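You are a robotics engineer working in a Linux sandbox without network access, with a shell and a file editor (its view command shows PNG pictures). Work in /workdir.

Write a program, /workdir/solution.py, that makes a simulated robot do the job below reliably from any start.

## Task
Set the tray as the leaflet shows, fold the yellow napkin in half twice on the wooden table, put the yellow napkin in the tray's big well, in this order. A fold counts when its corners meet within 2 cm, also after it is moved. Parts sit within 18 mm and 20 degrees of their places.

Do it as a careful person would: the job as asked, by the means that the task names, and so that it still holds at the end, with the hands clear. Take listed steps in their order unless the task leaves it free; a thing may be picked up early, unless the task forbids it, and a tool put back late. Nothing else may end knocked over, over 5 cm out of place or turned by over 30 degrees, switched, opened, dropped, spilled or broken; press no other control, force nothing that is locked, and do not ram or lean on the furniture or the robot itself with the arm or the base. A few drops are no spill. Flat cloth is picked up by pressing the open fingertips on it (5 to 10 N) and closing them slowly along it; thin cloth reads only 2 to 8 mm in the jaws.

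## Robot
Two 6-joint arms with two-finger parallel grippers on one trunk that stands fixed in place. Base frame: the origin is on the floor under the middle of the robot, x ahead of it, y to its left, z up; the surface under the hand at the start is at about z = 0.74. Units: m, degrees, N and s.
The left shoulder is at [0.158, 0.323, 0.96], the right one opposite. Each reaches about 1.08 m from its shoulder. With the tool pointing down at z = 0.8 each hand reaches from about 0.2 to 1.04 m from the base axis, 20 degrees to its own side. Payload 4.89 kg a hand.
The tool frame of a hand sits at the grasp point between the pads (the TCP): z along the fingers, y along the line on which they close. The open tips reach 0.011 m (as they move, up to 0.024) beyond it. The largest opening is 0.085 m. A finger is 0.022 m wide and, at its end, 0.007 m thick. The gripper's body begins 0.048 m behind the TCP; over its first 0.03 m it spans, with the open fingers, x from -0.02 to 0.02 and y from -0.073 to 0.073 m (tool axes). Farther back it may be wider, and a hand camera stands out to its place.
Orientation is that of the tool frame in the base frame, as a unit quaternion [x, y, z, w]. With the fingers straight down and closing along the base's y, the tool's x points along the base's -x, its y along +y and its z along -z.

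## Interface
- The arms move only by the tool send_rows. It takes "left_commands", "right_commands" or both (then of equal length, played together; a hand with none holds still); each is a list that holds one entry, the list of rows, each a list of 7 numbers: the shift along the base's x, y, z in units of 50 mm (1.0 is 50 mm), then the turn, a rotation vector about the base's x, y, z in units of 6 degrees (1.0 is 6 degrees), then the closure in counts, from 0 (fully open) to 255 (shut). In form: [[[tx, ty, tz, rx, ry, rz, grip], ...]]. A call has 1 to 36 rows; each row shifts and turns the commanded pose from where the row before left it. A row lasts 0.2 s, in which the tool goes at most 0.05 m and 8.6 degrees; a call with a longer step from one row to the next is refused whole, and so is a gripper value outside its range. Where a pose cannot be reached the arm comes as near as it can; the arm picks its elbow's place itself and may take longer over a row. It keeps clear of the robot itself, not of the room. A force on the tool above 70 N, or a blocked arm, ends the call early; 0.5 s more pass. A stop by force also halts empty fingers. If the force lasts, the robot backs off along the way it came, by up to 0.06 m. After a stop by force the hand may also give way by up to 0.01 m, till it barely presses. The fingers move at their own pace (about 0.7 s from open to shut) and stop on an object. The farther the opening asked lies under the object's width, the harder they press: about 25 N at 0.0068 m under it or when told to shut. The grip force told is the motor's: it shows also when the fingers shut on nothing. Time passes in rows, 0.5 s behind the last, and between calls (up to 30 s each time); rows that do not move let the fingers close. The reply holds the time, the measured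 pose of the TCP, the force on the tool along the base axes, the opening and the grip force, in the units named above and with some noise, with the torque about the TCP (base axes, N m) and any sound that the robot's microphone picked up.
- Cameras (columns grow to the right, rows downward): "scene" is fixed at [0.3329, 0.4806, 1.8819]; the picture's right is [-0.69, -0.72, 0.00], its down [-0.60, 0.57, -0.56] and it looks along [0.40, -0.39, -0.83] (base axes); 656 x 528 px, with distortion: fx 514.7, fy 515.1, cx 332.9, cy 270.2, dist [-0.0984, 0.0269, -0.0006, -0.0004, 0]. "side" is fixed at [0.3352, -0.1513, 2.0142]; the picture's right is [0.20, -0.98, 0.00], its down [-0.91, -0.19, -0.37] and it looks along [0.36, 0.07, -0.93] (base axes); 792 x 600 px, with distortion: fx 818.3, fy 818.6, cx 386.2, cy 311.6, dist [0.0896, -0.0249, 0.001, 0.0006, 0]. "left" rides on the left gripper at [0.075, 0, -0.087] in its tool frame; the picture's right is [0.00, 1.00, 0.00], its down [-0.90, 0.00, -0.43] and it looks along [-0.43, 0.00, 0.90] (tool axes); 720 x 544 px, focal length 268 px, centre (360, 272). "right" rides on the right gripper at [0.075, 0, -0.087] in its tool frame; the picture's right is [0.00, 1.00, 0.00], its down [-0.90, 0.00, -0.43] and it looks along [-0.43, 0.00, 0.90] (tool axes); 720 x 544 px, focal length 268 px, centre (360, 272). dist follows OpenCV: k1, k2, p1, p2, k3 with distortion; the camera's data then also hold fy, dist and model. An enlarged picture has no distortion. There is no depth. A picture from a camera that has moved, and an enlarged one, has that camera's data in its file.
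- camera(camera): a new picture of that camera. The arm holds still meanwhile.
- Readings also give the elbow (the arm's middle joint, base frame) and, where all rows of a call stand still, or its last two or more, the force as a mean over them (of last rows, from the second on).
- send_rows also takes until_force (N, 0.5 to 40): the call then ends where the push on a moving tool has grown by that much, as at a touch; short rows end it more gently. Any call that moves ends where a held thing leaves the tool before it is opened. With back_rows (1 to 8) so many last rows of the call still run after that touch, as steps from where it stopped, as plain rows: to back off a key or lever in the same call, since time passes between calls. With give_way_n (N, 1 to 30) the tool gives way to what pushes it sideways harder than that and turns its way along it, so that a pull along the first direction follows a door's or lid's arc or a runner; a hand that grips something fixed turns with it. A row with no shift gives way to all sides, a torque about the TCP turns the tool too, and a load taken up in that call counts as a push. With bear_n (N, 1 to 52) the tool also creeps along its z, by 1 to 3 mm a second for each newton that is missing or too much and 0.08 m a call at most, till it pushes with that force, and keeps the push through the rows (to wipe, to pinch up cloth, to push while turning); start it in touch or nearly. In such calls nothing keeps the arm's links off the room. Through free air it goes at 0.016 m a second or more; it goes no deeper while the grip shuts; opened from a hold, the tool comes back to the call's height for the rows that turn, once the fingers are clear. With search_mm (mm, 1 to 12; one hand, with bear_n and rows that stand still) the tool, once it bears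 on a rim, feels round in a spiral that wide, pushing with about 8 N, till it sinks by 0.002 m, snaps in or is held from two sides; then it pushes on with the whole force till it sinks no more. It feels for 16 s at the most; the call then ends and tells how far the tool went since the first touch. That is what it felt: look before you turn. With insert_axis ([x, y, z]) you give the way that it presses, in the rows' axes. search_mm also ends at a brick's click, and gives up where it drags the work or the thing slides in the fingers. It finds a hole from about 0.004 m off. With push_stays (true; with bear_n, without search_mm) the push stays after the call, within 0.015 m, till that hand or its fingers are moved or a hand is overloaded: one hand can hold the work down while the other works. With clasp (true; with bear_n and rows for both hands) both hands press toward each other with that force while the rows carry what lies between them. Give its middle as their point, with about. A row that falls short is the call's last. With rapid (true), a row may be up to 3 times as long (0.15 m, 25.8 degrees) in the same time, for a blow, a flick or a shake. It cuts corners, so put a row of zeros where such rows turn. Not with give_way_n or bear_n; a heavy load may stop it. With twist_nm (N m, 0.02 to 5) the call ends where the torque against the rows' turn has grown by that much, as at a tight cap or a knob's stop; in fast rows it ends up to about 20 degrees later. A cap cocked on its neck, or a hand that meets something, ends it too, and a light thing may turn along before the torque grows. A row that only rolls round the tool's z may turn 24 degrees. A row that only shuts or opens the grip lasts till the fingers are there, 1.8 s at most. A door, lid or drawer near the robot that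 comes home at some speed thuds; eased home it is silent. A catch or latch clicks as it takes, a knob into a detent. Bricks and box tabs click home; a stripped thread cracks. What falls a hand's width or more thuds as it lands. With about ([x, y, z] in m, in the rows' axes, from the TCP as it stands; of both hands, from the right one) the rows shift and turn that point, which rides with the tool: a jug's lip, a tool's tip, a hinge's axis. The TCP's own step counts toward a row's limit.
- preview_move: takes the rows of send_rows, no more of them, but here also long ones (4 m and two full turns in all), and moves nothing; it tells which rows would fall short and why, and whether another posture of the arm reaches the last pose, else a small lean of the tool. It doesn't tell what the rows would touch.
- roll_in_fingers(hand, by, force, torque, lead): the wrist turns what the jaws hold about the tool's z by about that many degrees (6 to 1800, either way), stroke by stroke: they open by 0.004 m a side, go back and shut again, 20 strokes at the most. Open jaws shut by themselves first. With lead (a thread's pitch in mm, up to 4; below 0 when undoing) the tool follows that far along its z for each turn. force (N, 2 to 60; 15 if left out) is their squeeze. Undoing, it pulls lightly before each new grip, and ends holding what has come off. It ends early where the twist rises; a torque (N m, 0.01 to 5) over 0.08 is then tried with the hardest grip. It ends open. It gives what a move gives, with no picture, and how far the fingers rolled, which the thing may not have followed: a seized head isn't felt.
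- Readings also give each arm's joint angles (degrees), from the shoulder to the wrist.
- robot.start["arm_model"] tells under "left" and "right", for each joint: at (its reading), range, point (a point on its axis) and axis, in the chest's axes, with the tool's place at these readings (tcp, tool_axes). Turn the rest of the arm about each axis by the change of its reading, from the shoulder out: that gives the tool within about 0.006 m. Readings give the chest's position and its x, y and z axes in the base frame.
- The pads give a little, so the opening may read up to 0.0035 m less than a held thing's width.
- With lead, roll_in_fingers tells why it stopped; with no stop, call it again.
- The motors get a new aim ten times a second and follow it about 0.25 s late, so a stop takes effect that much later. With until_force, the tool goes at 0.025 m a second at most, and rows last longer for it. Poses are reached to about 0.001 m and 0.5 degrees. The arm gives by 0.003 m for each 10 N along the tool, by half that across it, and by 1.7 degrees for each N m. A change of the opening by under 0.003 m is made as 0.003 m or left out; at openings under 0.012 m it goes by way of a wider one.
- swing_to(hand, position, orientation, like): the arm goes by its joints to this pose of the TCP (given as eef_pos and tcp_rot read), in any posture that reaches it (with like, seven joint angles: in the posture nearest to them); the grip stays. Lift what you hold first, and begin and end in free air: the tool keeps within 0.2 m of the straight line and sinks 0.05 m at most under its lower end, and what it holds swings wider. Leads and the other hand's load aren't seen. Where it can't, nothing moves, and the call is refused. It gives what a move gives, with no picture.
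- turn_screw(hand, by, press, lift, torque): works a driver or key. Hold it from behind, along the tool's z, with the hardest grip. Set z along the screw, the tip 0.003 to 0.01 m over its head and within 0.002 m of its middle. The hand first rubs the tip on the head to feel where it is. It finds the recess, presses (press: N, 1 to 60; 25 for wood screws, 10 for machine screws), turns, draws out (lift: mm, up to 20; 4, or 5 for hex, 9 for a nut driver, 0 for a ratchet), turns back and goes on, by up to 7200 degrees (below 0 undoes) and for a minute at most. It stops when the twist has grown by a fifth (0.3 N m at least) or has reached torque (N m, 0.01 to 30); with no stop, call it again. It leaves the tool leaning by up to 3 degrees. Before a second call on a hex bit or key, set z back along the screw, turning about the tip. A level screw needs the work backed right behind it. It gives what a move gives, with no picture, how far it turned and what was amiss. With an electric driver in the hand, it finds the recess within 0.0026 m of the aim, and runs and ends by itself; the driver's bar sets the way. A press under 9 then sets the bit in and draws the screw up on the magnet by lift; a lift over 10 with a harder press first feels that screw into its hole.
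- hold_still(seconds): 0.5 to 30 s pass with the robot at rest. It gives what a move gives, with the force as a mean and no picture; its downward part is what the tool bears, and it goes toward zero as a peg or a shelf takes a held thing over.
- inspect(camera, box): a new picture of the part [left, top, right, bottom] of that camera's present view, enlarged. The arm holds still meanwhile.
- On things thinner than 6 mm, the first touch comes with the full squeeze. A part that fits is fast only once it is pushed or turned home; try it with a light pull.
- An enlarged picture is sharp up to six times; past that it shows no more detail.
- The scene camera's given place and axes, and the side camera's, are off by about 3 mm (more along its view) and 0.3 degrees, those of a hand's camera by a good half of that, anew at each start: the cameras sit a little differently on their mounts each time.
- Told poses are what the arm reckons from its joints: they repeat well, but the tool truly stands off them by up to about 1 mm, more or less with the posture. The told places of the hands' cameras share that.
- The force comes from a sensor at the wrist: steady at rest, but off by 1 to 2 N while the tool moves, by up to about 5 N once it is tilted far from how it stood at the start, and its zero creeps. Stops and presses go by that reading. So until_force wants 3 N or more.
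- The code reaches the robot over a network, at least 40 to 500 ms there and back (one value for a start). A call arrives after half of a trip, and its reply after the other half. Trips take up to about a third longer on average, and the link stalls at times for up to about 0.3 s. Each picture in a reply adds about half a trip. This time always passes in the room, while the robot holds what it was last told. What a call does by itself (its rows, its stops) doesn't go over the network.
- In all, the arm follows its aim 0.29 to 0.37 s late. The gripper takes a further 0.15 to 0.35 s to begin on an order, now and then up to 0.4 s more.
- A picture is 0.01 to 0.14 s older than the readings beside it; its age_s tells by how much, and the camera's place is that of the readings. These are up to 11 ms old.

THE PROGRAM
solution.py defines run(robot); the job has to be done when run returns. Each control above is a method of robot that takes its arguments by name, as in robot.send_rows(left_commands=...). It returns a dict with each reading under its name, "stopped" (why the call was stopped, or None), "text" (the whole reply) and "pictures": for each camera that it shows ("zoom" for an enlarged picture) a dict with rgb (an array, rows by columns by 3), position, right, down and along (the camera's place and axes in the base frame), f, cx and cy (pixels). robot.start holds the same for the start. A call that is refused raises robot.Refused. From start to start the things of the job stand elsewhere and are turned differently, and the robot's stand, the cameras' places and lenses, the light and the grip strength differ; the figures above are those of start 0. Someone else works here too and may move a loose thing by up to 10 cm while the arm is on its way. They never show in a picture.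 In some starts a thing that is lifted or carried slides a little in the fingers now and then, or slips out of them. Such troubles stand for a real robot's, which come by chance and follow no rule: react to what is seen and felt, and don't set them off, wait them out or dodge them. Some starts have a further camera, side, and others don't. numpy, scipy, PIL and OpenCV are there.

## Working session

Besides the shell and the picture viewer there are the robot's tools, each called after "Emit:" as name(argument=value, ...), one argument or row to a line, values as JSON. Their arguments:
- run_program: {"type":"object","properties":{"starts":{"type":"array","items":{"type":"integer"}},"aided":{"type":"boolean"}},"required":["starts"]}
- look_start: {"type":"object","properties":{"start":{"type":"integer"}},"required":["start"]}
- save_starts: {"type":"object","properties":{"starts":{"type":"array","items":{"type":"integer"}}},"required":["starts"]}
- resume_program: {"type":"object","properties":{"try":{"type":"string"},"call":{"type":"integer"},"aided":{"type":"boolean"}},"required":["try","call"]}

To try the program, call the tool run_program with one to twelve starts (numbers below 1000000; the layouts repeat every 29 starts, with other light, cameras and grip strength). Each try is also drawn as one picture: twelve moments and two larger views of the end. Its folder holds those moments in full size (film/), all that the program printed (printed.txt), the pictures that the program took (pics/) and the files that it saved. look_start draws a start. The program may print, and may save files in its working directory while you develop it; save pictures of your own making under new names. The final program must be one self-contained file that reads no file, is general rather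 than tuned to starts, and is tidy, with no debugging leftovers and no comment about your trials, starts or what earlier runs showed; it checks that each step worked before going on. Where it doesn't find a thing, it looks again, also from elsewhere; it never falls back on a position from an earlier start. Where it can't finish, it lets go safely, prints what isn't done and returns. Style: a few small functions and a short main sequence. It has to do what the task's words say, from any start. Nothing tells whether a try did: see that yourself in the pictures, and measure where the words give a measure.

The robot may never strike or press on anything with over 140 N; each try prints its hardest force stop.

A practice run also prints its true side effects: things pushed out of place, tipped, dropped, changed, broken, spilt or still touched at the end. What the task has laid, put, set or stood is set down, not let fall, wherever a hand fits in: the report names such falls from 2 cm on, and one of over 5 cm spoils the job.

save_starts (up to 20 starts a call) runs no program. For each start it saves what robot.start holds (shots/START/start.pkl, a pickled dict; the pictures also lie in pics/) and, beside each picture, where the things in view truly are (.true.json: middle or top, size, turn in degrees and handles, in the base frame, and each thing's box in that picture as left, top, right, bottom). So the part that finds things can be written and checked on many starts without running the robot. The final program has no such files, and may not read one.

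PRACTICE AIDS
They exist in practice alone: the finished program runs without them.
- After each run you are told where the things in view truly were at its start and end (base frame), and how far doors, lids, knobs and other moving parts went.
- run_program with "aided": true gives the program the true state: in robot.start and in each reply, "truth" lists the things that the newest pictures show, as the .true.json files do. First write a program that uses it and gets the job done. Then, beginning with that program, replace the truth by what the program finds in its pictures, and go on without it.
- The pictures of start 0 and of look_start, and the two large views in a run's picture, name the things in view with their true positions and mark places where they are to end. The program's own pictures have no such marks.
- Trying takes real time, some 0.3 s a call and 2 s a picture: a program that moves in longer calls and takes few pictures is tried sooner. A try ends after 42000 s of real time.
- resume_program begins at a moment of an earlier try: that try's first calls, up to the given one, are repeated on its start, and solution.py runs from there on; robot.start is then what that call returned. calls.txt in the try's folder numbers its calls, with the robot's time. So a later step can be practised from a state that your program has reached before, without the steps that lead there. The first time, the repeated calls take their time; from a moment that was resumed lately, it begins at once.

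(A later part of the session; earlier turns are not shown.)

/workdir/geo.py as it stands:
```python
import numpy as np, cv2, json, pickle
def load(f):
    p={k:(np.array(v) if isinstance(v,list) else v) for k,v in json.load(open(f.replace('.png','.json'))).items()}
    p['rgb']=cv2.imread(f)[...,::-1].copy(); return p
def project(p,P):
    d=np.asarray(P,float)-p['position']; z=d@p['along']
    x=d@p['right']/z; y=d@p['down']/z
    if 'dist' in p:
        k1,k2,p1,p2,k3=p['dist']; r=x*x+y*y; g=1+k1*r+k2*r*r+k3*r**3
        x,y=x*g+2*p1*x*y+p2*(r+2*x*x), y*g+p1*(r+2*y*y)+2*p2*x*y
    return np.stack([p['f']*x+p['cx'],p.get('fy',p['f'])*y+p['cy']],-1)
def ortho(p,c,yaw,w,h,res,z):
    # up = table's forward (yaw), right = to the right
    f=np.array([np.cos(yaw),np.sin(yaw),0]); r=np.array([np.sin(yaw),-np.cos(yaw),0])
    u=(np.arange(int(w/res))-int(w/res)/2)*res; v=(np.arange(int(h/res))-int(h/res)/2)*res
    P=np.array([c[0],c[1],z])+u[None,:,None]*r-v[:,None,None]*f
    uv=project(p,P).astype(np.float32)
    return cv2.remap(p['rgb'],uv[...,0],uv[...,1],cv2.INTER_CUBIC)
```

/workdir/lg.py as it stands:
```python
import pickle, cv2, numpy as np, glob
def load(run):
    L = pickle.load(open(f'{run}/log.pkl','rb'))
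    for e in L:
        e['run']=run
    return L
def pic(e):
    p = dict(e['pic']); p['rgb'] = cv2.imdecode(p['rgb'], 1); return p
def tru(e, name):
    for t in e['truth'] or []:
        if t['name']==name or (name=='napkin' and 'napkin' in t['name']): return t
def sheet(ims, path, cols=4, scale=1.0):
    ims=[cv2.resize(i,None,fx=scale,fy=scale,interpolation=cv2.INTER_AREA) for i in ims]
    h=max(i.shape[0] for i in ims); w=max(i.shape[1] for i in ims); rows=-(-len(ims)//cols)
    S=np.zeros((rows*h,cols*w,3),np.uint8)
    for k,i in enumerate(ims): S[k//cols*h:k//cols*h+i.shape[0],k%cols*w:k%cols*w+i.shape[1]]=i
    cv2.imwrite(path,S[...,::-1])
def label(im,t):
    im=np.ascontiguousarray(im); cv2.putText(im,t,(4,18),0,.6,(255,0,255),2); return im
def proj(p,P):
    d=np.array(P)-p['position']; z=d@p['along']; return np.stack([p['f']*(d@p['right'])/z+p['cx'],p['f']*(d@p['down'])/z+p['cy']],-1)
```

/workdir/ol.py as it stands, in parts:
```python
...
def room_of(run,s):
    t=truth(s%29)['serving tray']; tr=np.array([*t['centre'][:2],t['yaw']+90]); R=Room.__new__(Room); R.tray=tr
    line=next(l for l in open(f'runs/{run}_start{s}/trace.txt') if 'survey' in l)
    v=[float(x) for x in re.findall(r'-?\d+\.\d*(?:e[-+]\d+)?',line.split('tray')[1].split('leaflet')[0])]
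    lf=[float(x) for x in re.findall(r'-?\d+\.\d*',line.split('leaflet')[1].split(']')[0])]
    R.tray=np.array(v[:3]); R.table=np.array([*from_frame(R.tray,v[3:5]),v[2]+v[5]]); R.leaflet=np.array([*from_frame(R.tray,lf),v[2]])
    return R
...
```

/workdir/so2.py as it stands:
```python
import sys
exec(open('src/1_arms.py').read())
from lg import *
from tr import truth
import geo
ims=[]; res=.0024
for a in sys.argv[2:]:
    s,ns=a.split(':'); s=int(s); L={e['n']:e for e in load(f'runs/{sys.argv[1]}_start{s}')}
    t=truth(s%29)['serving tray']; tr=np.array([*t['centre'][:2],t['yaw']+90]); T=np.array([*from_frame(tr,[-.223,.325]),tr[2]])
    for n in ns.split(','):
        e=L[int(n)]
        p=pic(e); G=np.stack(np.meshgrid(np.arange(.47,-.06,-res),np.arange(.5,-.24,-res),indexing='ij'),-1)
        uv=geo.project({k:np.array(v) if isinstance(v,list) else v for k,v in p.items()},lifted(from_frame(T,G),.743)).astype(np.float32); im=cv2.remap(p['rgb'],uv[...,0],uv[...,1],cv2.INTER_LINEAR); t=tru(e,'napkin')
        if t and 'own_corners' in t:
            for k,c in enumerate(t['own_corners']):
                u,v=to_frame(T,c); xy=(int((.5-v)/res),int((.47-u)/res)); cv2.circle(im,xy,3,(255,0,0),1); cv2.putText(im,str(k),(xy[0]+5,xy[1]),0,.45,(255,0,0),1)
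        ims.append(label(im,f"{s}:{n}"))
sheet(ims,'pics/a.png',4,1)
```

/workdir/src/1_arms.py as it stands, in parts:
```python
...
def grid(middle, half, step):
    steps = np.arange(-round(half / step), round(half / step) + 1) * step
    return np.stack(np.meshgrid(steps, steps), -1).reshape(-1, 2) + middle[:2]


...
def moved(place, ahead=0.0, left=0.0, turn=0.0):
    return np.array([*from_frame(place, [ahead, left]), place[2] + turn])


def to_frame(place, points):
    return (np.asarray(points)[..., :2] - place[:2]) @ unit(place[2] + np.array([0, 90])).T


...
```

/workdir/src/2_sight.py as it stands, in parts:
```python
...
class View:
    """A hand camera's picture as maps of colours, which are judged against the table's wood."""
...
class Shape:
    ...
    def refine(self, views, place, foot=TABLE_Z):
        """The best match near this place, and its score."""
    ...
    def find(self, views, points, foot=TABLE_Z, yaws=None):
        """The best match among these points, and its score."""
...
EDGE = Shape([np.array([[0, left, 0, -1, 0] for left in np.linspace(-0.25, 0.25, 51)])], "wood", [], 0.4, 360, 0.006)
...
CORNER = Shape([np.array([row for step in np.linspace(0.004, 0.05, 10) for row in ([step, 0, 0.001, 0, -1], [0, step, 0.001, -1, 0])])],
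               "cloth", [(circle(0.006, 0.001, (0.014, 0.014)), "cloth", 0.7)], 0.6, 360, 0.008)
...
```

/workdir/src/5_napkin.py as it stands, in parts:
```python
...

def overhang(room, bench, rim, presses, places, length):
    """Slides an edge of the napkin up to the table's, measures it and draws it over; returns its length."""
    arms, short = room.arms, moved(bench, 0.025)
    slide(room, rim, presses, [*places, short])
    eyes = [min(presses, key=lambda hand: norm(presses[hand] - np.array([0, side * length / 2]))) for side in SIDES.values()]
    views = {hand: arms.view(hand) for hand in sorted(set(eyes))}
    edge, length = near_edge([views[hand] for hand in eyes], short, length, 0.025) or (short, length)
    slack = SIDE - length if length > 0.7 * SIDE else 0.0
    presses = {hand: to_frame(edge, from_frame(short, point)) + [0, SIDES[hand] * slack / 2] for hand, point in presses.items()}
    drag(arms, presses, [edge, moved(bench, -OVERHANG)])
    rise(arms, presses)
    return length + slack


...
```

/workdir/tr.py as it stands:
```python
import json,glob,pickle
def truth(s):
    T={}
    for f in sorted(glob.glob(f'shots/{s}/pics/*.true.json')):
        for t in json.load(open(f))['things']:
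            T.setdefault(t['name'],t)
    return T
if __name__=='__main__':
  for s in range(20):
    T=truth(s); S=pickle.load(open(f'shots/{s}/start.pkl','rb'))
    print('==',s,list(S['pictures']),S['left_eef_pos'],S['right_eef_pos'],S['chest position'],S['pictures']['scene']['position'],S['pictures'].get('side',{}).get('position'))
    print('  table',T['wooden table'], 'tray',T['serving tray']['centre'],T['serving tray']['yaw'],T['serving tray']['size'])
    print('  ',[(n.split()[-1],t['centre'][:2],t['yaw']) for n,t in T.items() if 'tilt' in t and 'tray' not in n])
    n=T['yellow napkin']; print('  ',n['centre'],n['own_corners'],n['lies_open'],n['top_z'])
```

Emit:
run_program(
  starts=[0,1,3,4,6,9,12,18],
  aided=true,
)

```text
start 0: the program ran to its end; ended at 99 s after 45 calls; force stops 0; side effects: none; picture: runs/027_start0/film.png
truly, at the start (base frame, m): small saucer middle [0.862, 0.045, 0.745], turned 106.0 degrees; small pudding glass middle [0.929, 0.396, 0.774], turned 19.0 degrees; crumb pot middle [0.743, 0.264, 0.757], turned -49.0 degrees; spoon rest middle [0.832, 0.219, 0.746], turned -71.0 degrees; crumb pot lid middle [0.679, 0.119, 0.753], turned -175.0 degrees; red sundae spoon middle [0.897, 0.249, 0.746], turned -88.0 degrees; yellow napkin middle [0.794, -0.132, 0.757], its own corners [[0.835, -0.115, 0.741], [0.862, -0.163, 0.75], [0.75, -0.274, 0.741], [0.737, -0.022, 0.742]], 34% lying open; wooden table top [0.898, -0.095, 0.74], turned -90.0 degrees; tray's big well top [0.753, -0.42, 0.745], turned -90.0 degrees; serving tray middle [0.825, -0.42, 0.749], turned -90.0 degrees
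truly, at the end (base frame, m): small saucer middle [0.88, -0.105, 0.751], turned 99.0 degrees; small pudding glass middle [0.929, 0.396, 0.774], turned 19.0 degrees; crumb pot middle [0.743, 0.264, 0.757], turned -49.0 degrees; spoon rest middle [0.832, 0.219, 0.746], turned -71.0 degrees; crumb pot lid middle [0.679, 0.119, 0.753], turned -175.0 degrees; red sundae spoon middle [0.897, 0.249, 0.746], turned -88.0 degrees; yellow napkin middle [0.795, -0.134, 0.754], its own corners [[0.833, -0.118, 0.74], [0.86, -0.167, 0.751], [0.75, -0.274, 0.741], [0.737, -0.022, 0.742]], 34% lying open; wooden table top [0.898, -0.095, 0.74], turned -90.0 degrees; tray's big well top [0.753, -0.42, 0.745], turned -90.0 degrees; tray leaflet middle [1.037, 0.015, 0.873], turned -89.0 degrees; serving tray middle [0.825, -0.42, 0.749], turned -90.0 degrees
Not done: the saucer was not found

start 1: the program ran to its end; ended at 621 s after 296 calls; force stops 0; side effects: none; picture: runs/027_start1/film.png
truly, at the start (base frame, m): small saucer middle [0.914, 0.32, 0.745], turned -106.0 degrees; small pudding glass middle [0.668, 0.121, 0.774], turned 122.0 degrees; crumb pot middle [0.743, 0.37, 0.757], turned 34.0 degrees; spoon rest middle [0.812, 0.078, 0.746], turned 12.0 degrees; crumb pot lid middle [0.68, 0.235, 0.753], turned -93.0 degrees; red sundae spoon middle [0.913, 0.188, 0.746], turned 97.0 degrees; yellow napkin middle [0.808, -0.136, 0.756], its own corners [[0.845, -0.095, 0.741], [0.893, -0.173, 0.759], [0.813, -0.254, 0.741], [0.716, -0.037, 0.741]], 34% lying open; wooden table top [0.897, -0.095, 0.74], turned -90.0 degrees; tray's big well top [0.753, -0.42, 0.745], turned -90.0 degrees; serving tray middle [0.825, -0.42, 0.749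], turned -90.0 degrees
truly, at the end (base frame, m): small saucer middle [0.956, -0.369, 0.749], turned 143.0 degrees; small pudding glass middle [0.957, -0.368, 0.783], turned 78.0 degrees; crumb pot middle [0.959, -0.473, 0.762], turned -73.0 degrees; spoon rest middle [0.892, -0.419, 0.751], turned -90.0 degrees; crumb pot lid middle [0.959, -0.473, 0.787], turned -142.0 degrees; red sundae spoon middle [0.892, -0.428, 0.76], turned -90.0 degrees; yellow napkin middle [0.739, -0.419, 0.749], its own corners [[0.675, -0.341, 0.749], [0.672, -0.342, 0.746], [0.671, -0.347, 0.749], [0.671, -0.344, 0.749]], 25% lying open; wooden table top [0.897, -0.095, 0.74], turned -90.0 degrees; tray's big well top [0.753, -0.42, 0.745], turned -90.0 degrees; serving tray middle [0.825, -0.42, 0.749], turned -90.0 degrees

start 3: the program ran to its end; ended at 507 s after 230 calls; force stops 0; side effects: none; picture: runs/027_start3/film.png
truly, at the start (base frame, m): small saucer middle [0.73, -0.432, 0.745], turned 133.0 degrees; small pudding glass middle [0.66, -0.305, 0.774], turned -24.0 degrees; crumb pot middle [0.832, -0.166, 0.757], turned 35.0 degrees; spoon rest middle [0.767, -0.337, 0.746], turned 125.0 degrees; crumb pot lid middle [0.992, -0.219, 0.753], turned -2.0 degrees; red sundae spoon middle [0.909, -0.345, 0.746], turned 11.0 degrees; yellow napkin middle [0.563, -0.476, 0.755], its own corners [[0.618, -0.477, 0.741], [0.591, -0.556, 0.752], [0.496, -0.557, 0.741], [0.567, -0.34, 0.741]], 36% lying open; wooden table top [0.674, -0.595, 0.74], turned -135.0 degrees; tray's big well top [0.342, -0.723, 0.745], turned -135.0 degrees; serving tray middle [0.393, -0.774, 0.749], turned -135.0 degrees; tray leaflet middle [0.842, -0.678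, 0.873], turned -135.0 degrees
truly, at the end (base frame, m): small saucer middle [0.513, -0.834, 0.749], turned 86.0 degrees; small pudding glass middle [0.512, -0.834, 0.783], turned -85.0 degrees; crumb pot middle [0.445, -0.903, 0.762], turned -70.0 degrees; spoon rest middle [0.438, -0.823, 0.751], turned 45.0 degrees; crumb pot lid middle [0.444, -0.904, 0.787], turned -60.0 degrees; red sundae spoon middle [0.423, -0.838, 0.76], turned -135.0 degrees; yellow napkin middle [0.341, -0.729, 0.749], its own corners [[0.344, -0.623, 0.749], [0.321, -0.633, 0.746], [0.331, -0.625, 0.748], [0.33, -0.621, 0.746]], 26% lying open; wooden table top [0.674, -0.595, 0.74], turned -135.0 degrees; tray's big well top [0.342, -0.723, 0.745], turned -135.0 degrees; serving tray middle [0.393, -0.774, 0.749], turned -135.0 degrees

start 4: the program ran to its end; ended at 534 s after 274 calls; force stops 0; side effects: none; picture: runs/027_start4/film.png
truly, at the start (base frame, m): small saucer middle [0.75, 0.114, 0.745], turned 153.0 degrees; small pudding glass middle [0.817, 0.305, 0.774], turned -179.0 degrees; crumb pot middle [0.672, 0.355, 0.757], turned -62.0 degrees; spoon rest middle [0.747, 0.244, 0.746], turned 94.0 degrees; crumb pot lid middle [0.909, 0.115, 0.753], turned -86.0 degrees; red sundae spoon middle [0.955, 0.341, 0.746], turned 177.0 degrees; yellow napkin middle [0.818, -0.127, 0.756], its own corners [[0.832, -0.088, 0.741], [0.908, -0.124, 0.743], [0.854, -0.219, 0.741], [0.683, -0.064, 0.741]], 36% lying open; wooden table top [0.897, -0.095, 0.74], turned -90.0 degrees; tray's big well top [0.753, -0.42, 0.745], turned -90.0 degrees; serving tray middle [0.825, -0.42, 0.749], turned -90.0 degrees
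truly, at the end (base frame, m): small saucer middle [0.954, -0.371, 0.749], turned 110.0 degrees; small pudding glass middle [0.955, -0.372, 0.783], turned 116.0 degrees; crumb pot middle [0.959, -0.469, 0.762], turned -91.0 degrees; spoon rest middle [0.892, -0.42, 0.751], turned 90.0 degrees; crumb pot lid middle [0.958, -0.469, 0.787], turned -146.0 degrees; red sundae spoon middle [0.892, -0.433, 0.76], turned -90.0 degrees; yellow napkin middle [0.737, -0.421, 0.75], its own corners [[0.673, -0.346, 0.749], [0.674, -0.341, 0.748], [0.671, -0.341, 0.747], [0.676, -0.352, 0.749]], 25% lying open; wooden table top [0.897, -0.095, 0.74], turned -90.0 degrees; tray's big well top [0.753, -0.42, 0.745], turned -90.0 degrees; serving tray middle [0.825, -0.42, 0.749], turned -90.0 degrees

start 6: the program ran to its end; ended at 703 s after 378 calls; force stops 0; side effects: none; picture: runs/027_start6/film.png
truly, at the start (base frame, m): small saucer middle [0.924, 0.141, 0.745], turned -120.0 degrees; small pudding glass middle [0.734, 0.465, 0.774], turned 126.0 degrees; crumb pot middle [0.808, 0.187, 0.757], turned -132.0 degrees; spoon rest middle [0.697, 0.236, 0.746], turned -160.0 degrees; crumb pot lid middle [0.877, 0.315, 0.753], turned 57.0 degrees; red sundae spoon middle [0.891, 0.39, 0.746], turned 173.0 degrees; yellow napkin middle [0.755, -0.022, 0.755], its own corners [[0.803, 0.015, 0.741], [0.829, -0.047, 0.758], [0.757, -0.164, 0.741], [0.655, 0.074, 0.741]], 35% lying open; wooden table top [0.897, 0.005, 0.74], turned -90.0 degrees; tray's big well top [0.753, -0.32, 0.745], turned -90.0 degrees; serving tray middle [0.825, -0.32, 0.749], turned -90.0 degrees
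truly, at the end (base frame, m): small saucer middle [0.956, -0.27, 0.749], turned -150.0 degrees; small pudding glass middle [0.957, -0.27, 0.783], turned 80.0 degrees; crumb pot middle [0.959, -0.368, 0.762], turned -162.0 degrees; spoon rest middle [0.892, -0.32, 0.751], turned 90.0 degrees; crumb pot lid middle [0.959, -0.369, 0.787], turned -3.0 degrees; red sundae spoon middle [0.894, -0.334, 0.76], turned -90.0 degrees; yellow napkin middle [0.755, -0.326, 0.748], its own corners [[0.695, -0.25, 0.747], [0.69, -0.257, 0.749], [0.672, -0.247, 0.746], [0.675, -0.239, 0.746]], 28% lying open; wooden table top [0.897, 0.005, 0.74], turned -90.0 degrees; tray's big well top [0.753, -0.32, 0.745], turned -90.0 degrees; serving tray middle [0.825, -0.32, 0.749], turned -90.0 degrees
Trying again: the napkin's edge was not caught

start 9: the program ran to its end; ended at 687 s after 398 calls; force stops 0; side effects: none; picture: runs/027_start9/film.png
truly, at the start (base frame, m): small saucer middle [0.923, 0.101, 0.745], turned 91.0 degrees; small pudding glass middle [0.66, 0.156, 0.774], turned -62.0 degrees; crumb pot middle [0.764, 0.287, 0.757], turned -110.0 degrees; spoon rest middle [0.815, 0.181, 0.746], turned -115.0 degrees; crumb pot lid middle [0.913, 0.234, 0.753], turned -170.0 degrees; red sundae spoon middle [1.028, 0.399, 0.746], turned 73.0 degrees; yellow napkin middle [0.777, -0.093, 0.756], its own corners [[0.81, -0.051, 0.741], [0.849, -0.118, 0.751], [0.801, -0.212, 0.741], [0.685, -0.005, 0.741]], 33% lying open; wooden table top [0.897, -0.045, 0.74], turned -90.0 degrees; tray's big well top [0.753, -0.37, 0.745], turned -90.0 degrees; serving tray middle [0.825, -0.37, 0.749], turned -90.0 degrees
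truly, at the end (base frame, m): small saucer middle [0.953, -0.318, 0.749], turned 60.0 degrees; small pudding glass middle [0.952, -0.317, 0.783], turned -107.0 degrees; crumb pot middle [0.954, -0.417, 0.762], turned -141.0 degrees; spoon rest middle [0.891, -0.369, 0.751], turned -90.0 degrees; crumb pot lid middle [0.955, -0.416, 0.787], turned 146.0 degrees; red sundae spoon middle [0.89, -0.388, 0.76], turned -90.0 degrees; yellow napkin middle [0.75, -0.373, 0.748], its own corners [[0.672, -0.296, 0.746], [0.678, -0.295, 0.746], [0.672, -0.302, 0.746], [0.681, -0.302, 0.752]], 26% lying open; wooden table top [0.897, -0.045, 0.74], turned -90.0 degrees; tray's big well top [0.753, -0.37, 0.745], turned -90.0 degrees; serving tray middle [0.825, -0.37, 0.749], turned -90.0 degrees
Trying again: the napkin's edge was not caught

start 12: the program ran to its end; ended at 457 s after 214 calls; force stops 0; side effects: none; picture: runs/027_start12/film.png
truly, at the start (base frame, m): small saucer middle [0.761, -0.484, 0.745], turned -138.0 degrees; small pudding glass middle [0.712, -0.399, 0.774], turned -130.0 degrees; crumb pot middle [0.755, -0.281, 0.757], turned -117.0 degrees; spoon rest middle [0.821, -0.417, 0.746], turned 95.0 degrees; crumb pot lid middle [0.877, -0.145, 0.753], turned 86.0 degrees; red sundae spoon middle [0.928, -0.292, 0.746], turned -48.0 degrees; yellow napkin middle [0.558, -0.528, 0.755], its own corners [[0.601, -0.534, 0.741], [0.56, -0.623, 0.748], [0.444, -0.577, 0.741], [0.589, -0.396, 0.741]], 37% lying open; wooden table top [0.674, -0.595, 0.74], turned -135.0 degrees; tray's big well top [0.342, -0.723, 0.745], turned -135.0 degrees; serving tray middle [0.393, -0.774, 0.749], turned -135.0 degrees
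truly, at the end (base frame, m): small saucer middle [0.511, -0.833, 0.749], turned 175.0 degrees; small pudding glass middle [0.509, -0.833, 0.783], turned -177.0 degrees; crumb pot middle [0.445, -0.903, 0.762], turned 138.0 degrees; spoon rest middle [0.437, -0.822, 0.751], turned 45.0 degrees; crumb pot lid middle [0.444, -0.904, 0.787], turned 27.0 degrees; red sundae spoon middle [0.422, -0.838, 0.76], turned -135.0 degrees; yellow napkin middle [0.332, -0.726, 0.747], its own corners [[0.34, -0.619, 0.746], [0.335, -0.622, 0.746], [0.341, -0.621, 0.747], [0.343, -0.621, 0.747]], 26% lying open; wooden table top [0.674, -0.595, 0.74], turned -135.0 degrees; tray's big well top [0.342, -0.723, 0.745], turned -135.0 degrees; serving tray middle [0.393, -0.774, 0.749], turned -135.0 degrees

start 18: the program ran to its end; ended at 602 s after 266 calls; force stops 0; side effects: none; picture: runs/027_start18/film.png
truly, at the start (base frame, m): small saucer middle [0.725, -0.439, 0.745], turned 110.0 degrees; small pudding glass middle [0.668, -0.271, 0.774], turned -52.0 degrees; crumb pot middle [0.945, -0.251, 0.757], turned 146.0 degrees; spoon rest middle [0.861, -0.292, 0.746], turned -54.0 degrees; crumb pot lid middle [0.794, -0.34, 0.753], turned -59.0 degrees; red sundae spoon middle [1.009, -0.395, 0.746], turned -149.0 degrees; yellow napkin middle [0.54, -0.515, 0.758], its own corners [[0.575, -0.52, 0.741], [0.569, -0.601, 0.768], [0.479, -0.566, 0.741], [0.556, -0.389, 0.744]], 30% lying open; wooden table top [0.674, -0.595, 0.74], turned -135.0 degrees; tray's big well top [0.342, -0.723, 0.745], turned -135.0 degrees; serving tray middle [0.393, -0.774, 0.749], turned -135.0 degrees; tray leaflet middle [0.865, -0.676, 0.873],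 turned -136.0 degrees
truly, at the end (base frame, m): small saucer middle [0.518, -0.831, 0.749], turned 65.0 degrees; small pudding glass middle [0.517, -0.831, 0.783], turned -112.0 degrees; crumb pot middle [0.447, -0.903, 0.762], turned 58.0 degrees; spoon rest middle [0.439, -0.822, 0.751], turned -135.0 degrees; crumb pot lid middle [0.446, -0.903, 0.787], turned -103.0 degrees; red sundae spoon middle [0.424, -0.836, 0.76], turned -135.0 degrees; yellow napkin middle [0.727, -0.254, 0.744], its own corners [[0.619, -0.238, 0.741], [0.626, -0.246, 0.74], [0.619, -0.25, 0.743], [0.619, -0.252, 0.742]], 26% lying open; wooden table top [0.674, -0.595, 0.74], turned -135.0 degrees; tray's big well top [0.342, -0.723, 0.745], turned -135.0 degrees
Trying again: the napkin has moved
Trying again: the napkin has moved
Trying again: the napkin has moved
Trying again: the napkin has moved
Trying again: the napkin has moved
Trying again: the napkin has moved
Not done: the napkin could not be folded
```

```bash
cd /workdir && cat > nt.sh <<'EOF'
#!/bin/sh
# napkin trace: run, first line, last line
sed -n '/workplace/,$p' runs/$1/trace.txt | grep -v '\] scoop\|\] corners\|\] slide' | sed 's/look_at_napkin/look/; s/near_edge/edge/; s/, /,/g; s/ top .*//; s/^\[\([0-9]*\) [0-9.]*\]/\1/' | cut -c1-170 | sed -n "${2:-1},${3:-30}p"
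EOF
for s in 3 6 9; do echo "== $s"; ./nt.sh 027_start$s; done
```

```text
== 3
112 workplace [-4,270,0]
114 look 0 [111,4,-17] [200,223] 0.79 C [[172,50,1],[209,-24,12],[143,-93,1],[38,110,1]] 03:146 12:96 01:84 32:228 02:146 13:218
122 look 0 [247,163,27] [293,275] 0.73 C [[234,81,0],[184,-18,1],[86,188,1],[316,332,5]] 03:264 12:229 01:110 32:272 02:183 13:374
132 look 0 [242,92,28] [306,308] 0.76 C [[253,10,1],[191,-113,1],[31,159,1],[314,291,2]] 03:287 12:316 01:138 32:312 02:267 13:422
142 edge [24,272,-1] 317 [[170,131,1],[21,114,1],[26,432,1],[329,347,2]]
152 held [[170,153,1],[-30,117,8],[-31,422,7],[281,391,2]] [1.6,1.6]
157 edge [17,268,-1] 311 [[16,116,1],[142,119,81],[139,424,79],[17,423,1]]
164 look 1 [90,263,0] [156,318] 0.95 C [[15,115,1],[16,114,5],[17,423,2],[17,423,1]] 03:308 12:309 01:4 32:1 02:308 13:309
174 edge [24,247,3] 154 [[331,197,1],[332,199,5],[29,170,1],[30,169,1]]
184 held [[286,210,1],[284,213,5],[-23,187,5],[-22,186,3]] [2.0,2.3]
189 edge [5,282,-5] 147 [[3,210,5],[9,215,1],[148,187,72],[147,186,72]]
196 look 2 [82,274,-3] [164,166] 0.94 C [[2,209,3],[9,215,1],[8,198,2],[6,196,1]] 03:14 12:17 01:9 32:2 02:13 13:19
204 look 2 [140,274,-3] [162,167] 0.94 C [[60,208,3],[66,214,1],[66,197,2],[64,194,1]] 03:14 12:18 01:9 32:3 02:13 13:20
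212 edge [24,274,-1] 174 [[27,200,3],[33,206,1],[33,188,2],[32,186,1]]
220 held [[-25,200,5],[-12,204,1],[-20,187,3],[-21,185,3]] [85.1,3.2]
230 look 2 [158,-327,5] [166,173] 0.94 C [[84,-247,9],[75,-271,6],[76,-258,8],[72,-256,6]] 03:14 12:13 01:25 32:5 02:13 13:15
230 real 2865
== 6
195 workplace [-1,20,0]
198 look 0 [133,-27,-24] [207,215] 0.75 C [[203,13,1],[229,-49,18],[158,-166,1],[55,71,1]] 03:159 12:138 01:69 32:259 02:185 13:213
209 look 0 [261,138,39] [291,268] 0.69 C [[244,39,6],[253,-29,16],[67,157,1],[336,274,2]] 03:252 12:263 01:69 32:293 02:213 13:314
219 look 0 [231,40,17] [310,306] 0.81 C [[248,-36,7],[191,-119,2],[39,141,1],[341,219,1]] 03:271 12:301 01:101 32:311 02:274 13:370
229 edge [28,21,2] 306 [[183,-74,1],[69,-124,1],[25,173,1],[334,140,1]]
238 RETRY the napkin's edge was not caught
243 look 0 [125,3,-6] [271,310] 0.88 C [[158,-85,4],[-16,-127,-70],[-19,176,-31],[272,141,1]] 03:253 12:306 01:193 32:295 02:317 13:400
257 look 0 [148,1,-9] [309,314] 0.88 C [[189,-85,8],[-17,-132,-6],[22,180,1],[322,129,1]] 03:252 12:315 01:212 32:305 02:313 13:428
271 look 0 [158,-1,-5] [308,311] 0.81 C [[189,-84,8],[0,-85,1],[14,153,1],[323,129,1]] 03:252 12:239 01:189 32:310 02:294 13:388
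279 look 0 [264,104,20] [311,305] 0.80 C [[186,-88,1],[75,200,1],[343,301,2],[396,98,1]] 03:281 12:287 01:309 32:209 02:420 13:336
289 edge [26,23,1] 308 [[28,-132,1],[26,176,1],[321,197,1],[332,-56,1]]
299 held [[-18,-133,5],[-25,170,7],[279,183,6],[287,-90,1]] [1.6,7.2]
304 edge [16,32,-1] 310 [[147,-129,74],[143,170,78],[19,186,1],[11,-123,3]]
311 look 1 [89,25,2] [164,322] 0.94 C [[21,-122,2],[20,183,2],[11,186,1],[11,-124,3]] 03:10 12:10 01:305 32:310 02:308 13:307
319 look 1 [116,20,-13] [162,320] 0.95 C [[17,-111,3],[85,188,2],[72,190,1],[7,-110,3]] 03:10 12:13 01:307 32:307 02:306 13:309
329 edge [25,26,0] 169 [[332,-49,3],[25,-45,2],[26,-58,1],[333,-59,3]]
339 held [[279,-43,3],[-25,-46,7],[-22,-65,6],[282,-53,3]] [2.4,1.9]
344 edge [22,36,-1] 151 [[26,-30,1],[147,-45,75],[148,-64,75],[16,-40,1]]
351 look 2 [92,35,0] [164,172] 0.93 C [[23,-34,1],[25,-32,5],[19,-50,2],[14,-44,1]] 03:13 12:19 01:5 32:8 02:17 13:17
360 edge [30,18,1] 162 [[38,-48,1],[40,-48,5],[36,-65,2],[30,-59,1]]
368 held [[-8,-46,0],[-14,-44,4],[-18,-62,5],[-23,-57,5]] [85.2,3.2]
378 look 2 [157,-326,0] [177,166] 0.92 C [[97,-253,7],[92,-260,9],[74,-250,6],[77,-242,6]] 03:23 12:21 01:9 32:9 02:23 13:24
378 real 3575
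== 9
256 workplace [-2,40,0]
258 look 0 [157,-47,-18] [194,213] 0.78 C [[209,-6,1],[248,-73,11],[201,-167,1],[84,40,1]] 03:133 12:106 01:78 32:237 02:161 13:199
269 look 0 [271,94,29] [306,278] 0.76 C [[269,19,1],[225,-84,1],[68,141,1],[340,284,1]] 03:274 12:274 01:112 32:308 02:235 13:385
279 edge [19,43,-1] 313 [[256,43,0],[260,-99,1],[17,-115,1],[19,199,1]]
288 RETRY the napkin's edge was not caught
293 look 0 [144,46,0] [280,306] 0.88 C [[236,75,1],[274,-99,2],[-15,-111,-23],[-14,195,-22]] 03:278 12:290 01:178 32:306 02:314 13:412
308 look 0 [169,45,0] [294,312] 0.85 C [[265,78,0],[281,-100,1],[30,-117,1],[29,198,5]] 03:265 12:252 01:179 32:315 02:306 13:390
318 edge [28,38,-1] 313 [[265,78,1],[281,-100,1],[26,-120,1],[27,194,5]]
328 held [[242,84,1],[287,-101,2],[-26,-112,8],[-17,191,4]] [1.7,1.7]
333 edge [28,31,3] 300 [[23,182,1],[38,-119,1],[145,-111,81],[148,191,70]]
340 look 1 [107,37,3] [159,318] 0.95 C [[22,183,1],[38,-120,1],[36,-122,2],[31,184,7]] 03:11 12:3 01:303 32:306 02:305 13:304
350 edge [31,47,-1] 163 [[29,-32,1],[333,-41,1],[334,-42,2],[30,-23,7]]
360 held [[-24,-40,6],[284,-34,1],[285,-34,2],[-25,-30,7]] [2.0,2.5]
365 edge [16,47,-2] 149 [[146,-40,76],[16,-25,1],[22,-30,1],[147,-29,75]]
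372 look 2 [96,44,0] [164,166] 0.96 C [[16,-34,1],[15,-26,2],[22,-30,1],[18,-27,6]] 03:9 12:8 01:8 32:7 02:7 13:5
380 edge [24,46,-1] 165 [[24,-36,1],[24,-28,2],[31,-33,1],[27,-29,6]]
388 held [[-21,-42,6],[-21,-34,5],[-12,-39,3],[-18,-35,6]] [84.8,2.8]
398 look 2 [151,-327,0] [166,164] 0.96 C [[72,-251,6],[78,-250,6],[72,-257,6],[81,-257,12]] 03:12 12:9 01:6 32:11 02:6 13:10
398 real 3558
```

```bash
cd /workdir && for s in 1 4 12; do echo "== $s"; ./nt.sh 027_start$s; done; echo == 18;  ./nt.sh 027_start18 1 18; echo == 0; cut -c1-150 runs/027_start0/trace.txt
```

```text
== 1
171 workplace [-2,100,0]
174 look 0 [183,-44,-6] [214,190] 0.78 C [[241,0,1],[288,-78,19],[207,-158,1],[112,59,1]] 03:141 12:115 01:93 32:238 02:162 13:224
185 look 0 [283,116,37] [305,291] 0.73 C [[292,35,1],[267,-86,1],[65,150,1],[323,317,1]] 03:283 12:310 01:123 32:308 02:254 13:406
195 look 0 [290,159,39] [306,302] 0.75 C [[313,81,1],[292,-42,1],[70,175,1],[318,370,1]] 03:289 12:310 01:125 32:315 02:261 13:413
205 look 0 [297,207,42] [311,301] 0.74 C [[318,127,1],[305,3,1],[76,215,1],[320,415,1]] 03:288 12:311 01:125 32:315 02:257 13:412
215 edge [22,103,-1] 302 [[223,18,1],[20,-52,1],[23,255,1],[328,265,1]]
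225 held [[204,8,1],[-29,-56,7],[-26,253,8],[286,252,1]] [1.4,1.4]
230 edge [17,98,0] 312 [[17,-55,1],[143,-58,80],[145,250,80],[16,253,1]]
237 look 1 [91,95,0] [155,312] 0.90 C [[17,-56,1],[16,-59,6],[15,250,2],[16,253,1]] 03:309 12:309 01:6 32:3 02:306 13:312
247 edge [23,102,-1] 157 [[330,24,1],[332,24,6],[24,22,2],[21,24,1]]
257 held [[287,28,1],[289,28,5],[-23,23,6],[-25,23,5]] [2.2,2.9]
262 edge [10,101,0] 145 [[13,28,7],[14,29,1],[147,21,73],[145,22,76]]
269 look 2 [91,101,-1] [157,162] 0.97 C [[12,28,3],[14,29,1],[16,21,5],[12,23,4]] 03:5 12:9 01:3 32:5 02:8 13:7
278 edge [22,102,0] 160 [[22,25,3],[24,27,1],[27,19,5],[22,20,4]]
286 held [[-21,24,6],[-18,25,4],[-17,18,5],[-22,19,6]] [85.3,3.2]
296 look 2 [136,-321,0] [160,160] 0.95 C [[69,-244,9],[66,-245,6],[64,-250,9],[64,-247,9]] 03:5 12:6 01:4 32:3 02:7 13:4
296 real 3230
== 4
169 workplace [-2,100,0]
172 look 0 [194,-42,6] [207,206] 0.83 C [[231,11,1],[306,-26,3],[252,-121,1],[82,35,1]] 03:151 12:109 01:84 32:231 02:133 13:233
183 look 0 [259,181,-42] [307,306] 0.77 C [[296,108,1],[289,-23,1],[41,167,1],[258,382,1]] 03:277 12:312 01:131 32:305 02:261 13:406
193 edge [24,101,-1] 306 [[283,122,1],[334,-35,1],[21,-53,1],[29,254,1]]
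203 held [[242,139,1],[287,-48,1],[-25,-55,7],[-24,251,7]] [1.5,1.5]
208 edge [22,105,0] 308 [[25,258,1],[19,-48,1],[143,-58,79],[145,249,80]]
215 look 1 [97,105,-1] [156,318] 0.96 C [[22,259,1],[19,-48,1],[22,-53,1],[24,257,2]] 03:3 12:6 01:307 32:310 02:312 13:305
225 edge [27,102,0] 161 [[28,23,1],[336,21,1],[340,25,1],[31,26,2]]
235 held [[-25,23,7],[286,20,1],[291,23,1],[-22,27,7]] [2.0,2.0]
240 edge [18,108,0] 155 [[145,23,78],[16,31,2],[17,29,2],[148,26,74]]
247 look 2 [96,106,-1] [158,161] 0.97 C [[18,30,3],[16,31,2],[17,28,1],[21,33,5]] 03:5 12:3 01:2 32:8 02:3 13:6
256 edge [24,100,-1] 155 [[25,24,3],[23,24,2],[24,21,1],[28,26,5]]
264 held [[-22,24,6],[-23,24,5],[-21,21,4],[-19,27,5]] [85.3,3.5]
274 look 2 [140,-319,0] [164,168] 0.90 C [[70,-247,9],[71,-242,8],[68,-241,7],[73,-253,9]] 03:7 12:3 01:5 32:12 02:6 13:11
274 real 2900
== 12
112 workplace [-1,280,-1]
114 look 0 [150,-42,-11] [208,234] 0.73 C [[204,4,1],[239,-88,8],[124,-138,1],[98,93,1]] 03:139 12:125 01:98 32:232 02:163 13:229
124 look 0 [272,179,35] [311,303] 0.76 C [[290,95,1],[252,-25,1],[61,218,1],[322,377,2]] 03:283 12:309 01:126 32:306 02:260 13:408
134 edge [29,279,-1] 306 [[281,106,1],[27,126,1],[30,433,1],[339,404,2]]
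144 held [[284,122,1],[-26,130,6],[-25,435,7],[284,431,2]] [1.6,1.6]
149 edge [15,281,-1] 310 [[16,129,1],[143,128,78],[146,434,79],[21,436,1]]
156 look 1 [92,279,-2] [158,319] 0.96 C [[15,129,1],[13,130,2],[20,439,1],[21,437,1]] 03:308 12:309 01:3 32:2 02:310 13:307
166 edge [30,270,0] 157 [[339,204,1],[338,203,2],[28,195,1],[31,194,1]]
176 held [[286,215,1],[283,212,2],[-29,211,7],[-25,213,5]] [2.8,2.8]
181 edge [19,277,1] 147 [[24,206,2],[27,209,1],[145,211,80],[146,213,77]]
188 look 2 [97,281,1] [163,166] 0.96 C [[24,206,1],[27,209,1],[22,204,3],[21,206,2]] 03:4 12:7 01:4 32:2 02:4 13:6
196 edge [30,284,-1] 171 [[32,207,1],[33,210,1],[29,205,3],[28,208,2]]
204 held [[-21,204,4],[-14,207,2],[-23,203,6],[-24,206,6]] [85.2,4.0]
214 look 2 [152,-327,-3] [168,168] 0.96 C [[80,-241,6],[79,-247,6],[82,-242,7],[84,-240,7]] 03:4 12:6 01:6 32:2 02:2 13:8
214 real 2822
== 18
122 workplace [-1,270,0]
124 look 0 [153,-39,27] [207,142] 0.63 C [[173,-11,1],[226,-72,28],[138,-111,1],[67,69,4]] 03:132 12:100 01:86 32:193 02:106 13:214
126 MOVED [[173,-11,1],[226,-72,28],[138,-111,1],[67,69,4]]
126 RETRY the napkin has moved
128 look 0 [149,-40,22] [210,139] 0.64 C [[173,-11,1],[226,-72,28],[138,-111,1],[67,69,4]] 03:132 12:100 01:86 32:193 02:106 13:214
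130 MOVED [[173,-11,1],[226,-72,28],[138,-111,1],[67,69,4]]
130 RETRY the napkin has moved
132 look 0 [148,-40,21] [210,141] 0.57 C [[173,-11,1],[226,-72,28],[138,-111,1],[67,69,4]] 03:132 12:100 01:86 32:193 02:106 13:214
140 look 0 [268,198,29] [234,198] 0.83 C [[290,250,0],[372,151,1],[235,58,1],[128,233,5]] 03:163 12:166 01:130 32:205 02:200 13:258
148 look 0 [242,76,18] [236,294] 0.71 C [[269,165,0],[366,92,1],[201,-103,1],[107,192,5]] 03:164 12:255 01:122 32:309 02:276 13:278
158 look 0 [270,166,45] [301,236] 0.69 C [[306,190,0],[358,72,1],[83,136,1],[290,345,5]] 03:156 12:282 01:129 32:294 02:230 13:281
168 look 0 [177,33,-15] [248,308] 0.67 C [[221,105,0],[315,27,1],[39,-91,1],[93,208,5]] 03:164 12:301 01:122 32:304 02:268 13:286
178 look 0 [260,152,23] [305,259] 0.72 C [[276,137,1],[286,9,1],[68,214,1],[326,326,5]] 03:195 12:299 01:128 32:282 02:221 13:319
188 look 0 [239,92,26] [309,300] 0.83 C [[280,54,1],[180,-110,1],[34,165,1],[318,284,4]] 03:234 12:311 01:191 32:308 02:269 13:417
198 edge [26,269,-1] 309 [[281,61,1],[24,115,1],[29,426,1],[330,361,3]]
208 held [[273,95,1],[-32,124,7],[-24,426,7],[283,407,4]] [1.5,1.5]
213 edge [16,266,1] 315 [[20,110,1],[143,122,83],[145,426,79],[17,422,1]]
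220 look 1 [93,267,1] [156,314] 0.89 C [[20,110,2],[18,117,2],[14,421,2],[16,422,1]] 03:313 12:305 01:8 32:2 02:312 13:305
== 0
[9 16.2] survey tray [ 0.824 -0.42   0.   ] table [-0.224  0.321] -0.3 leaflet [0.12  0.432] glass err 2.1 saucer err 1.1 pot err 0.7 rest err 0.5/1 l
[12 30.2] sighted saucer err 1.4 foot 0.74 tilt 0 shift 1.7 score 0.78 foot 0.740
[14 32.4] sighted saucer err 3.1 foot 0.74 tilt 0 shift 2.5 score 0.60 foot 0.740
[16 34.5] sighted saucer err 4.2 foot 0.74 tilt 0 shift 1.5 score 0.53 foot 0.740
[17 37.4] pick Grip(name='saucer', hand='right', turn=30, pitch=10, roll=0) True width 0.0588
[19 41.8] STOP stopped in row 9 (right hand): the held thing left the tool; the commanded pose is now the measured one
[21 43.9] sighted saucer none shift 0.0 score 0.01 foot 0.740
[45 98.9] TROUBLE the saucer was not found
[45 98.9] real 355
```

```bash
cd /workdir && ls runs/027_start9/pics/*.png | wc -l; ls runs/027_start9/pics/*.png | tail -40 | xargs -n1 basename | tr '\n' ' '; echo; sed -n '276,294p' runs/027_start9/calls.txt | tr '\n' ';'; ls runs/027_start9/film; python so2.py 027 9:278,279,293,308 6:228,229,243,257
```

```text
96
236_left.png 240_right.png 242_right.png 244_right.png 248_right.png 291_right.png 293_right.png 295_right.png 299_left.png 305_left.png 307_left.png 311_left.png 312_right.png 317_left.png 318_right.png 334_right.png 337_left.png 338_right.png 347_left.png 350_right.png 353_left.png 354_right.png 360_left.png 361_right.png 371_right.png 376_left.png 377_right.png 384_right.png 388_left.png 389_right.png 395_left.png 406_right.png 410_left.png 411_right.png 419_right.png 421_right.png 423_right.png 427_right.png 436_right.png 446_right.png 
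276 417.7 s send_rows;277 423.3 s send_rows;278 423.3 s camera;279 423.5 s camera;280 425.5 s send_rows;281 427.2 s send_rows;282 429.7 s send_rows;283 433.2 s send_rows;284 437.2 s send_rows;285 440.9 s send_rows;286 442.3 s send_rows;287 444.6 s send_rows;288 447.1 s send_rows;289 450.4 s send_rows;290 453.5 s send_rows;291 457.6 s send_rows;292 461.3 s send_rows;293 461.4 s camera;294 464.8 s send_rows;00_0s.png
01_28s.png
02_66s.png
03_91s.png
04_118s.png
05_152s.png
06_217s.png
07_275s.png
08_345s.png
09_430s.png
10_591s.png
11_687s.png
```

View /workdir/pics/a.png

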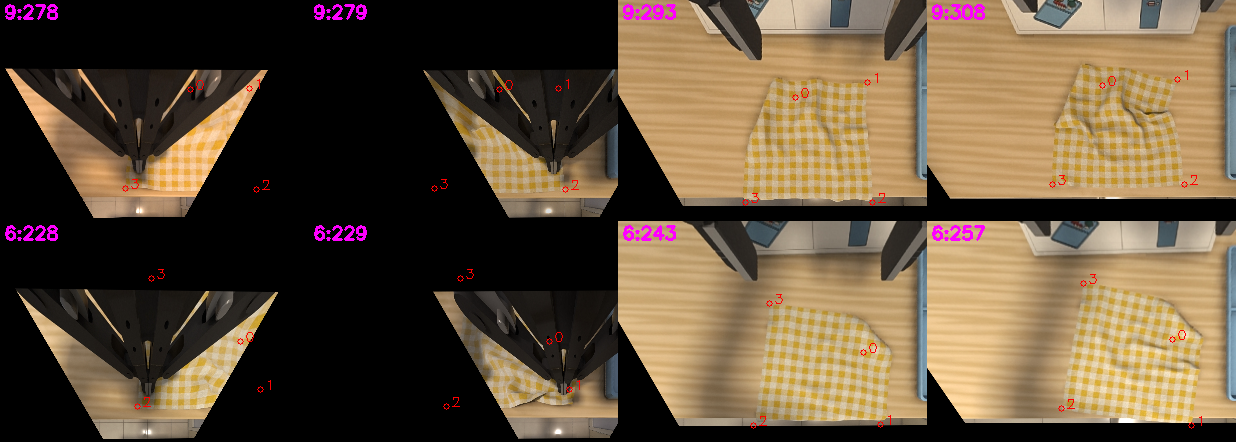

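```bash
cd /workdir && cat dev/lib5.py; python - <<'EOF'
from ol import *
for s in (1,3,4,6,9,12,18):
    R=room_of('027',s); out=[]
    for e in load(f'runs/027_start{s}'):
        t=tru(e,'napkin')
        if s==9 and 'workplace' in e['tag']:
            print('bench',EDGE.refine([View(pic(e))],moved(R.table,0,.04)),R.table,R.tray,R.leaflet)
        if not t or not any(k in e['tag'].split('<')[:2] for k in ('overhang','fold')) or 'slide' in e['tag'] or 'dbg' in e['tag']: continue
        v=View(pic(e)); sc=[]
        for side in (1,-1):
            pts=grid(moved(R.table,.025,to_frame(R.table,v.place)[1]),.15,.004); pts=pts[abs(to_frame(R.table,pts)[:,0]-.025)<.025]
            sc.append(CORNER.find([v],pts,yaws=R.table[2]-45-45*side+np.arange(-10,11,10))[1])
        out.append(f"{e['n']}{e['cam'][0]}{e['tag'][0]}:{sc[0]:.2f}/{sc[1]:.2f}")
    print(s,*out)
EOF
```

```text
def known(room):
    room.tray = np.array([.825, -.419, 0]); room.table = np.array([.605, -.097, 0.3]); room.leaflet = np.array([.992, -.014, 0.]); room.heap = np.array([[.75, 0.]])
1 214lo:1.00/0.60 215ro:0.77/1.00 229lf:1.00/0.77 230rf:1.00/1.00 247lo:1.00/1.00 261lf:0.87/0.50 262rf:0.50/1.00 278ro:1.00/0.94
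3 141lo:1.00/0.68 142ro:0.54/1.00 156lf:1.00/1.00 157rf:1.00/1.00 174lo:0.98/1.00 188lf:0.81/0.50 189rf:0.91/0.72 212ro:0.85/0.85
4 192lo:0.97/0.56 193ro:0.50/1.00 207lf:1.00/1.00 208rf:1.00/1.00 225lo:1.00/1.00 239lf:1.00/0.53 240rf:0.54/0.99 256ro:1.00/1.00
6 228lo:1.00/0.50 229ro:0.55/0.87 288lo:1.00/0.50 289ro:0.51/1.00 303lf:1.00/1.00 304rf:1.00/1.00 329lo:0.99/1.00 343lf:1.00/0.50 344rf:0.50/1.00 360ro:1.00/0.90
bench (array([ 0.59921105, -0.0059431 ,  0.18306321]), np.float64(0.9963319761057695)) [ 0.601 -0.045 -0.2  ] [ 0.823 -0.368  0.   ] [0.995 0.03  0.   ]
9 278lo:0.99/0.70 279ro:0.70/0.99 317lo:0.98/0.70 318ro:0.51/1.00 332lf:1.00/1.00 333rf:1.00/1.00 350lo:1.00/0.93 364lf:0.98/0.52 365rf:0.50/0.96 380ro:1.00/1.00
12 133lo:1.00/0.60 134ro:0.55/0.97 148lf:1.00/1.00 149rf:1.00/1.00 166lo:1.00/1.00 180lf:0.84/0.66 181rf:1.00/1.00 196ro:1.00/1.00
18 197lo:0.62/0.58 198ro:0.75/0.99 212lf:0.97/1.00 213rf:1.00/1.00 230lo:0.99/0.95 244lf:0.83/1.00 245rf:0.69/0.86
```

```bash
cd /workdir && ./nt.sh 027_start18 19 40; cat > cm.py <<'EOF'
"""picture + cloth map: python cm.py RUN map S:n,n"""
from ol import *
ims=[]
for a in sys.argv[3:]:
    s,ns=a.split(':'); L={e['n']:e for e in load(f'runs/{sys.argv[1]}_start{s}')}
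    for n in ns.split(','):
        p=pic(L[int(n)]); v=View(p); m=np.stack([v.maps[k] for k in (sys.argv[2].split(',')*3)[:3]],-1)
        ims+= [label(p['rgb'][:420,60:660].copy(),f'{s}:{n}'),(m[:420,60:660]*255).astype(np.uint8)]
sheet(ims,'pics/a.png',4,.6)
EOF
python cm.py 027 cloth,checks,cloth 18:124,126,197,220 0:21,23
```

```text
230 edge [24,253,0] 162 [[339,194,3],[333,192,2],[27,178,1],[28,178,1]]
240 held [[296,213,2],[289,211,2],[-21,194,5],[-19,192,4]] [2.0,2.0]
245 edge [13,291,-6] 147 [[5,219,1],[16,220,1],[149,193,71],[149,193,69]]
252 look 0 [86,239,13] [153,84] 0.43 C [[5,220,1],[15,219,0],[13,211,3],[15,210,2]] 03:14 12:9 01:11 32:2 02:12 13:9
254 MOVED [[5,220,1],[15,219,0],[13,211,3],[15,210,2]]
254 RETRY the napkin has moved
256 look 0 [87,286,-11] [148,176] 0.66 C [[5,220,1],[15,219,0],[13,211,3],[15,210,2]] 03:14 12:9 01:11 32:2 02:12 13:9
258 MOVED [[5,220,1],[15,219,0],[13,211,3],[15,210,2]]
258 RETRY the napkin has moved
260 look 0 [89,285,-4] [162,164] 0.61 C [[5,220,1],[15,219,0],[13,211,3],[15,210,2]] 03:14 12:9 01:11 32:2 02:12 13:9
262 MOVED [[5,220,1],[15,219,0],[13,211,3],[15,210,2]]
262 RETRY the napkin has moved
264 look 0 [90,285,-5] [164,165] 0.70 C [[5,220,1],[15,219,0],[13,211,3],[15,210,2]] 03:14 12:9 01:11 32:2 02:12 13:9
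266 MOVED [[5,220,1],[15,219,0],[13,211,3],[15,210,2]]
266 RETRY the napkin has moved
266 TROUBLE the napkin could not be folded
266 real 3286
```

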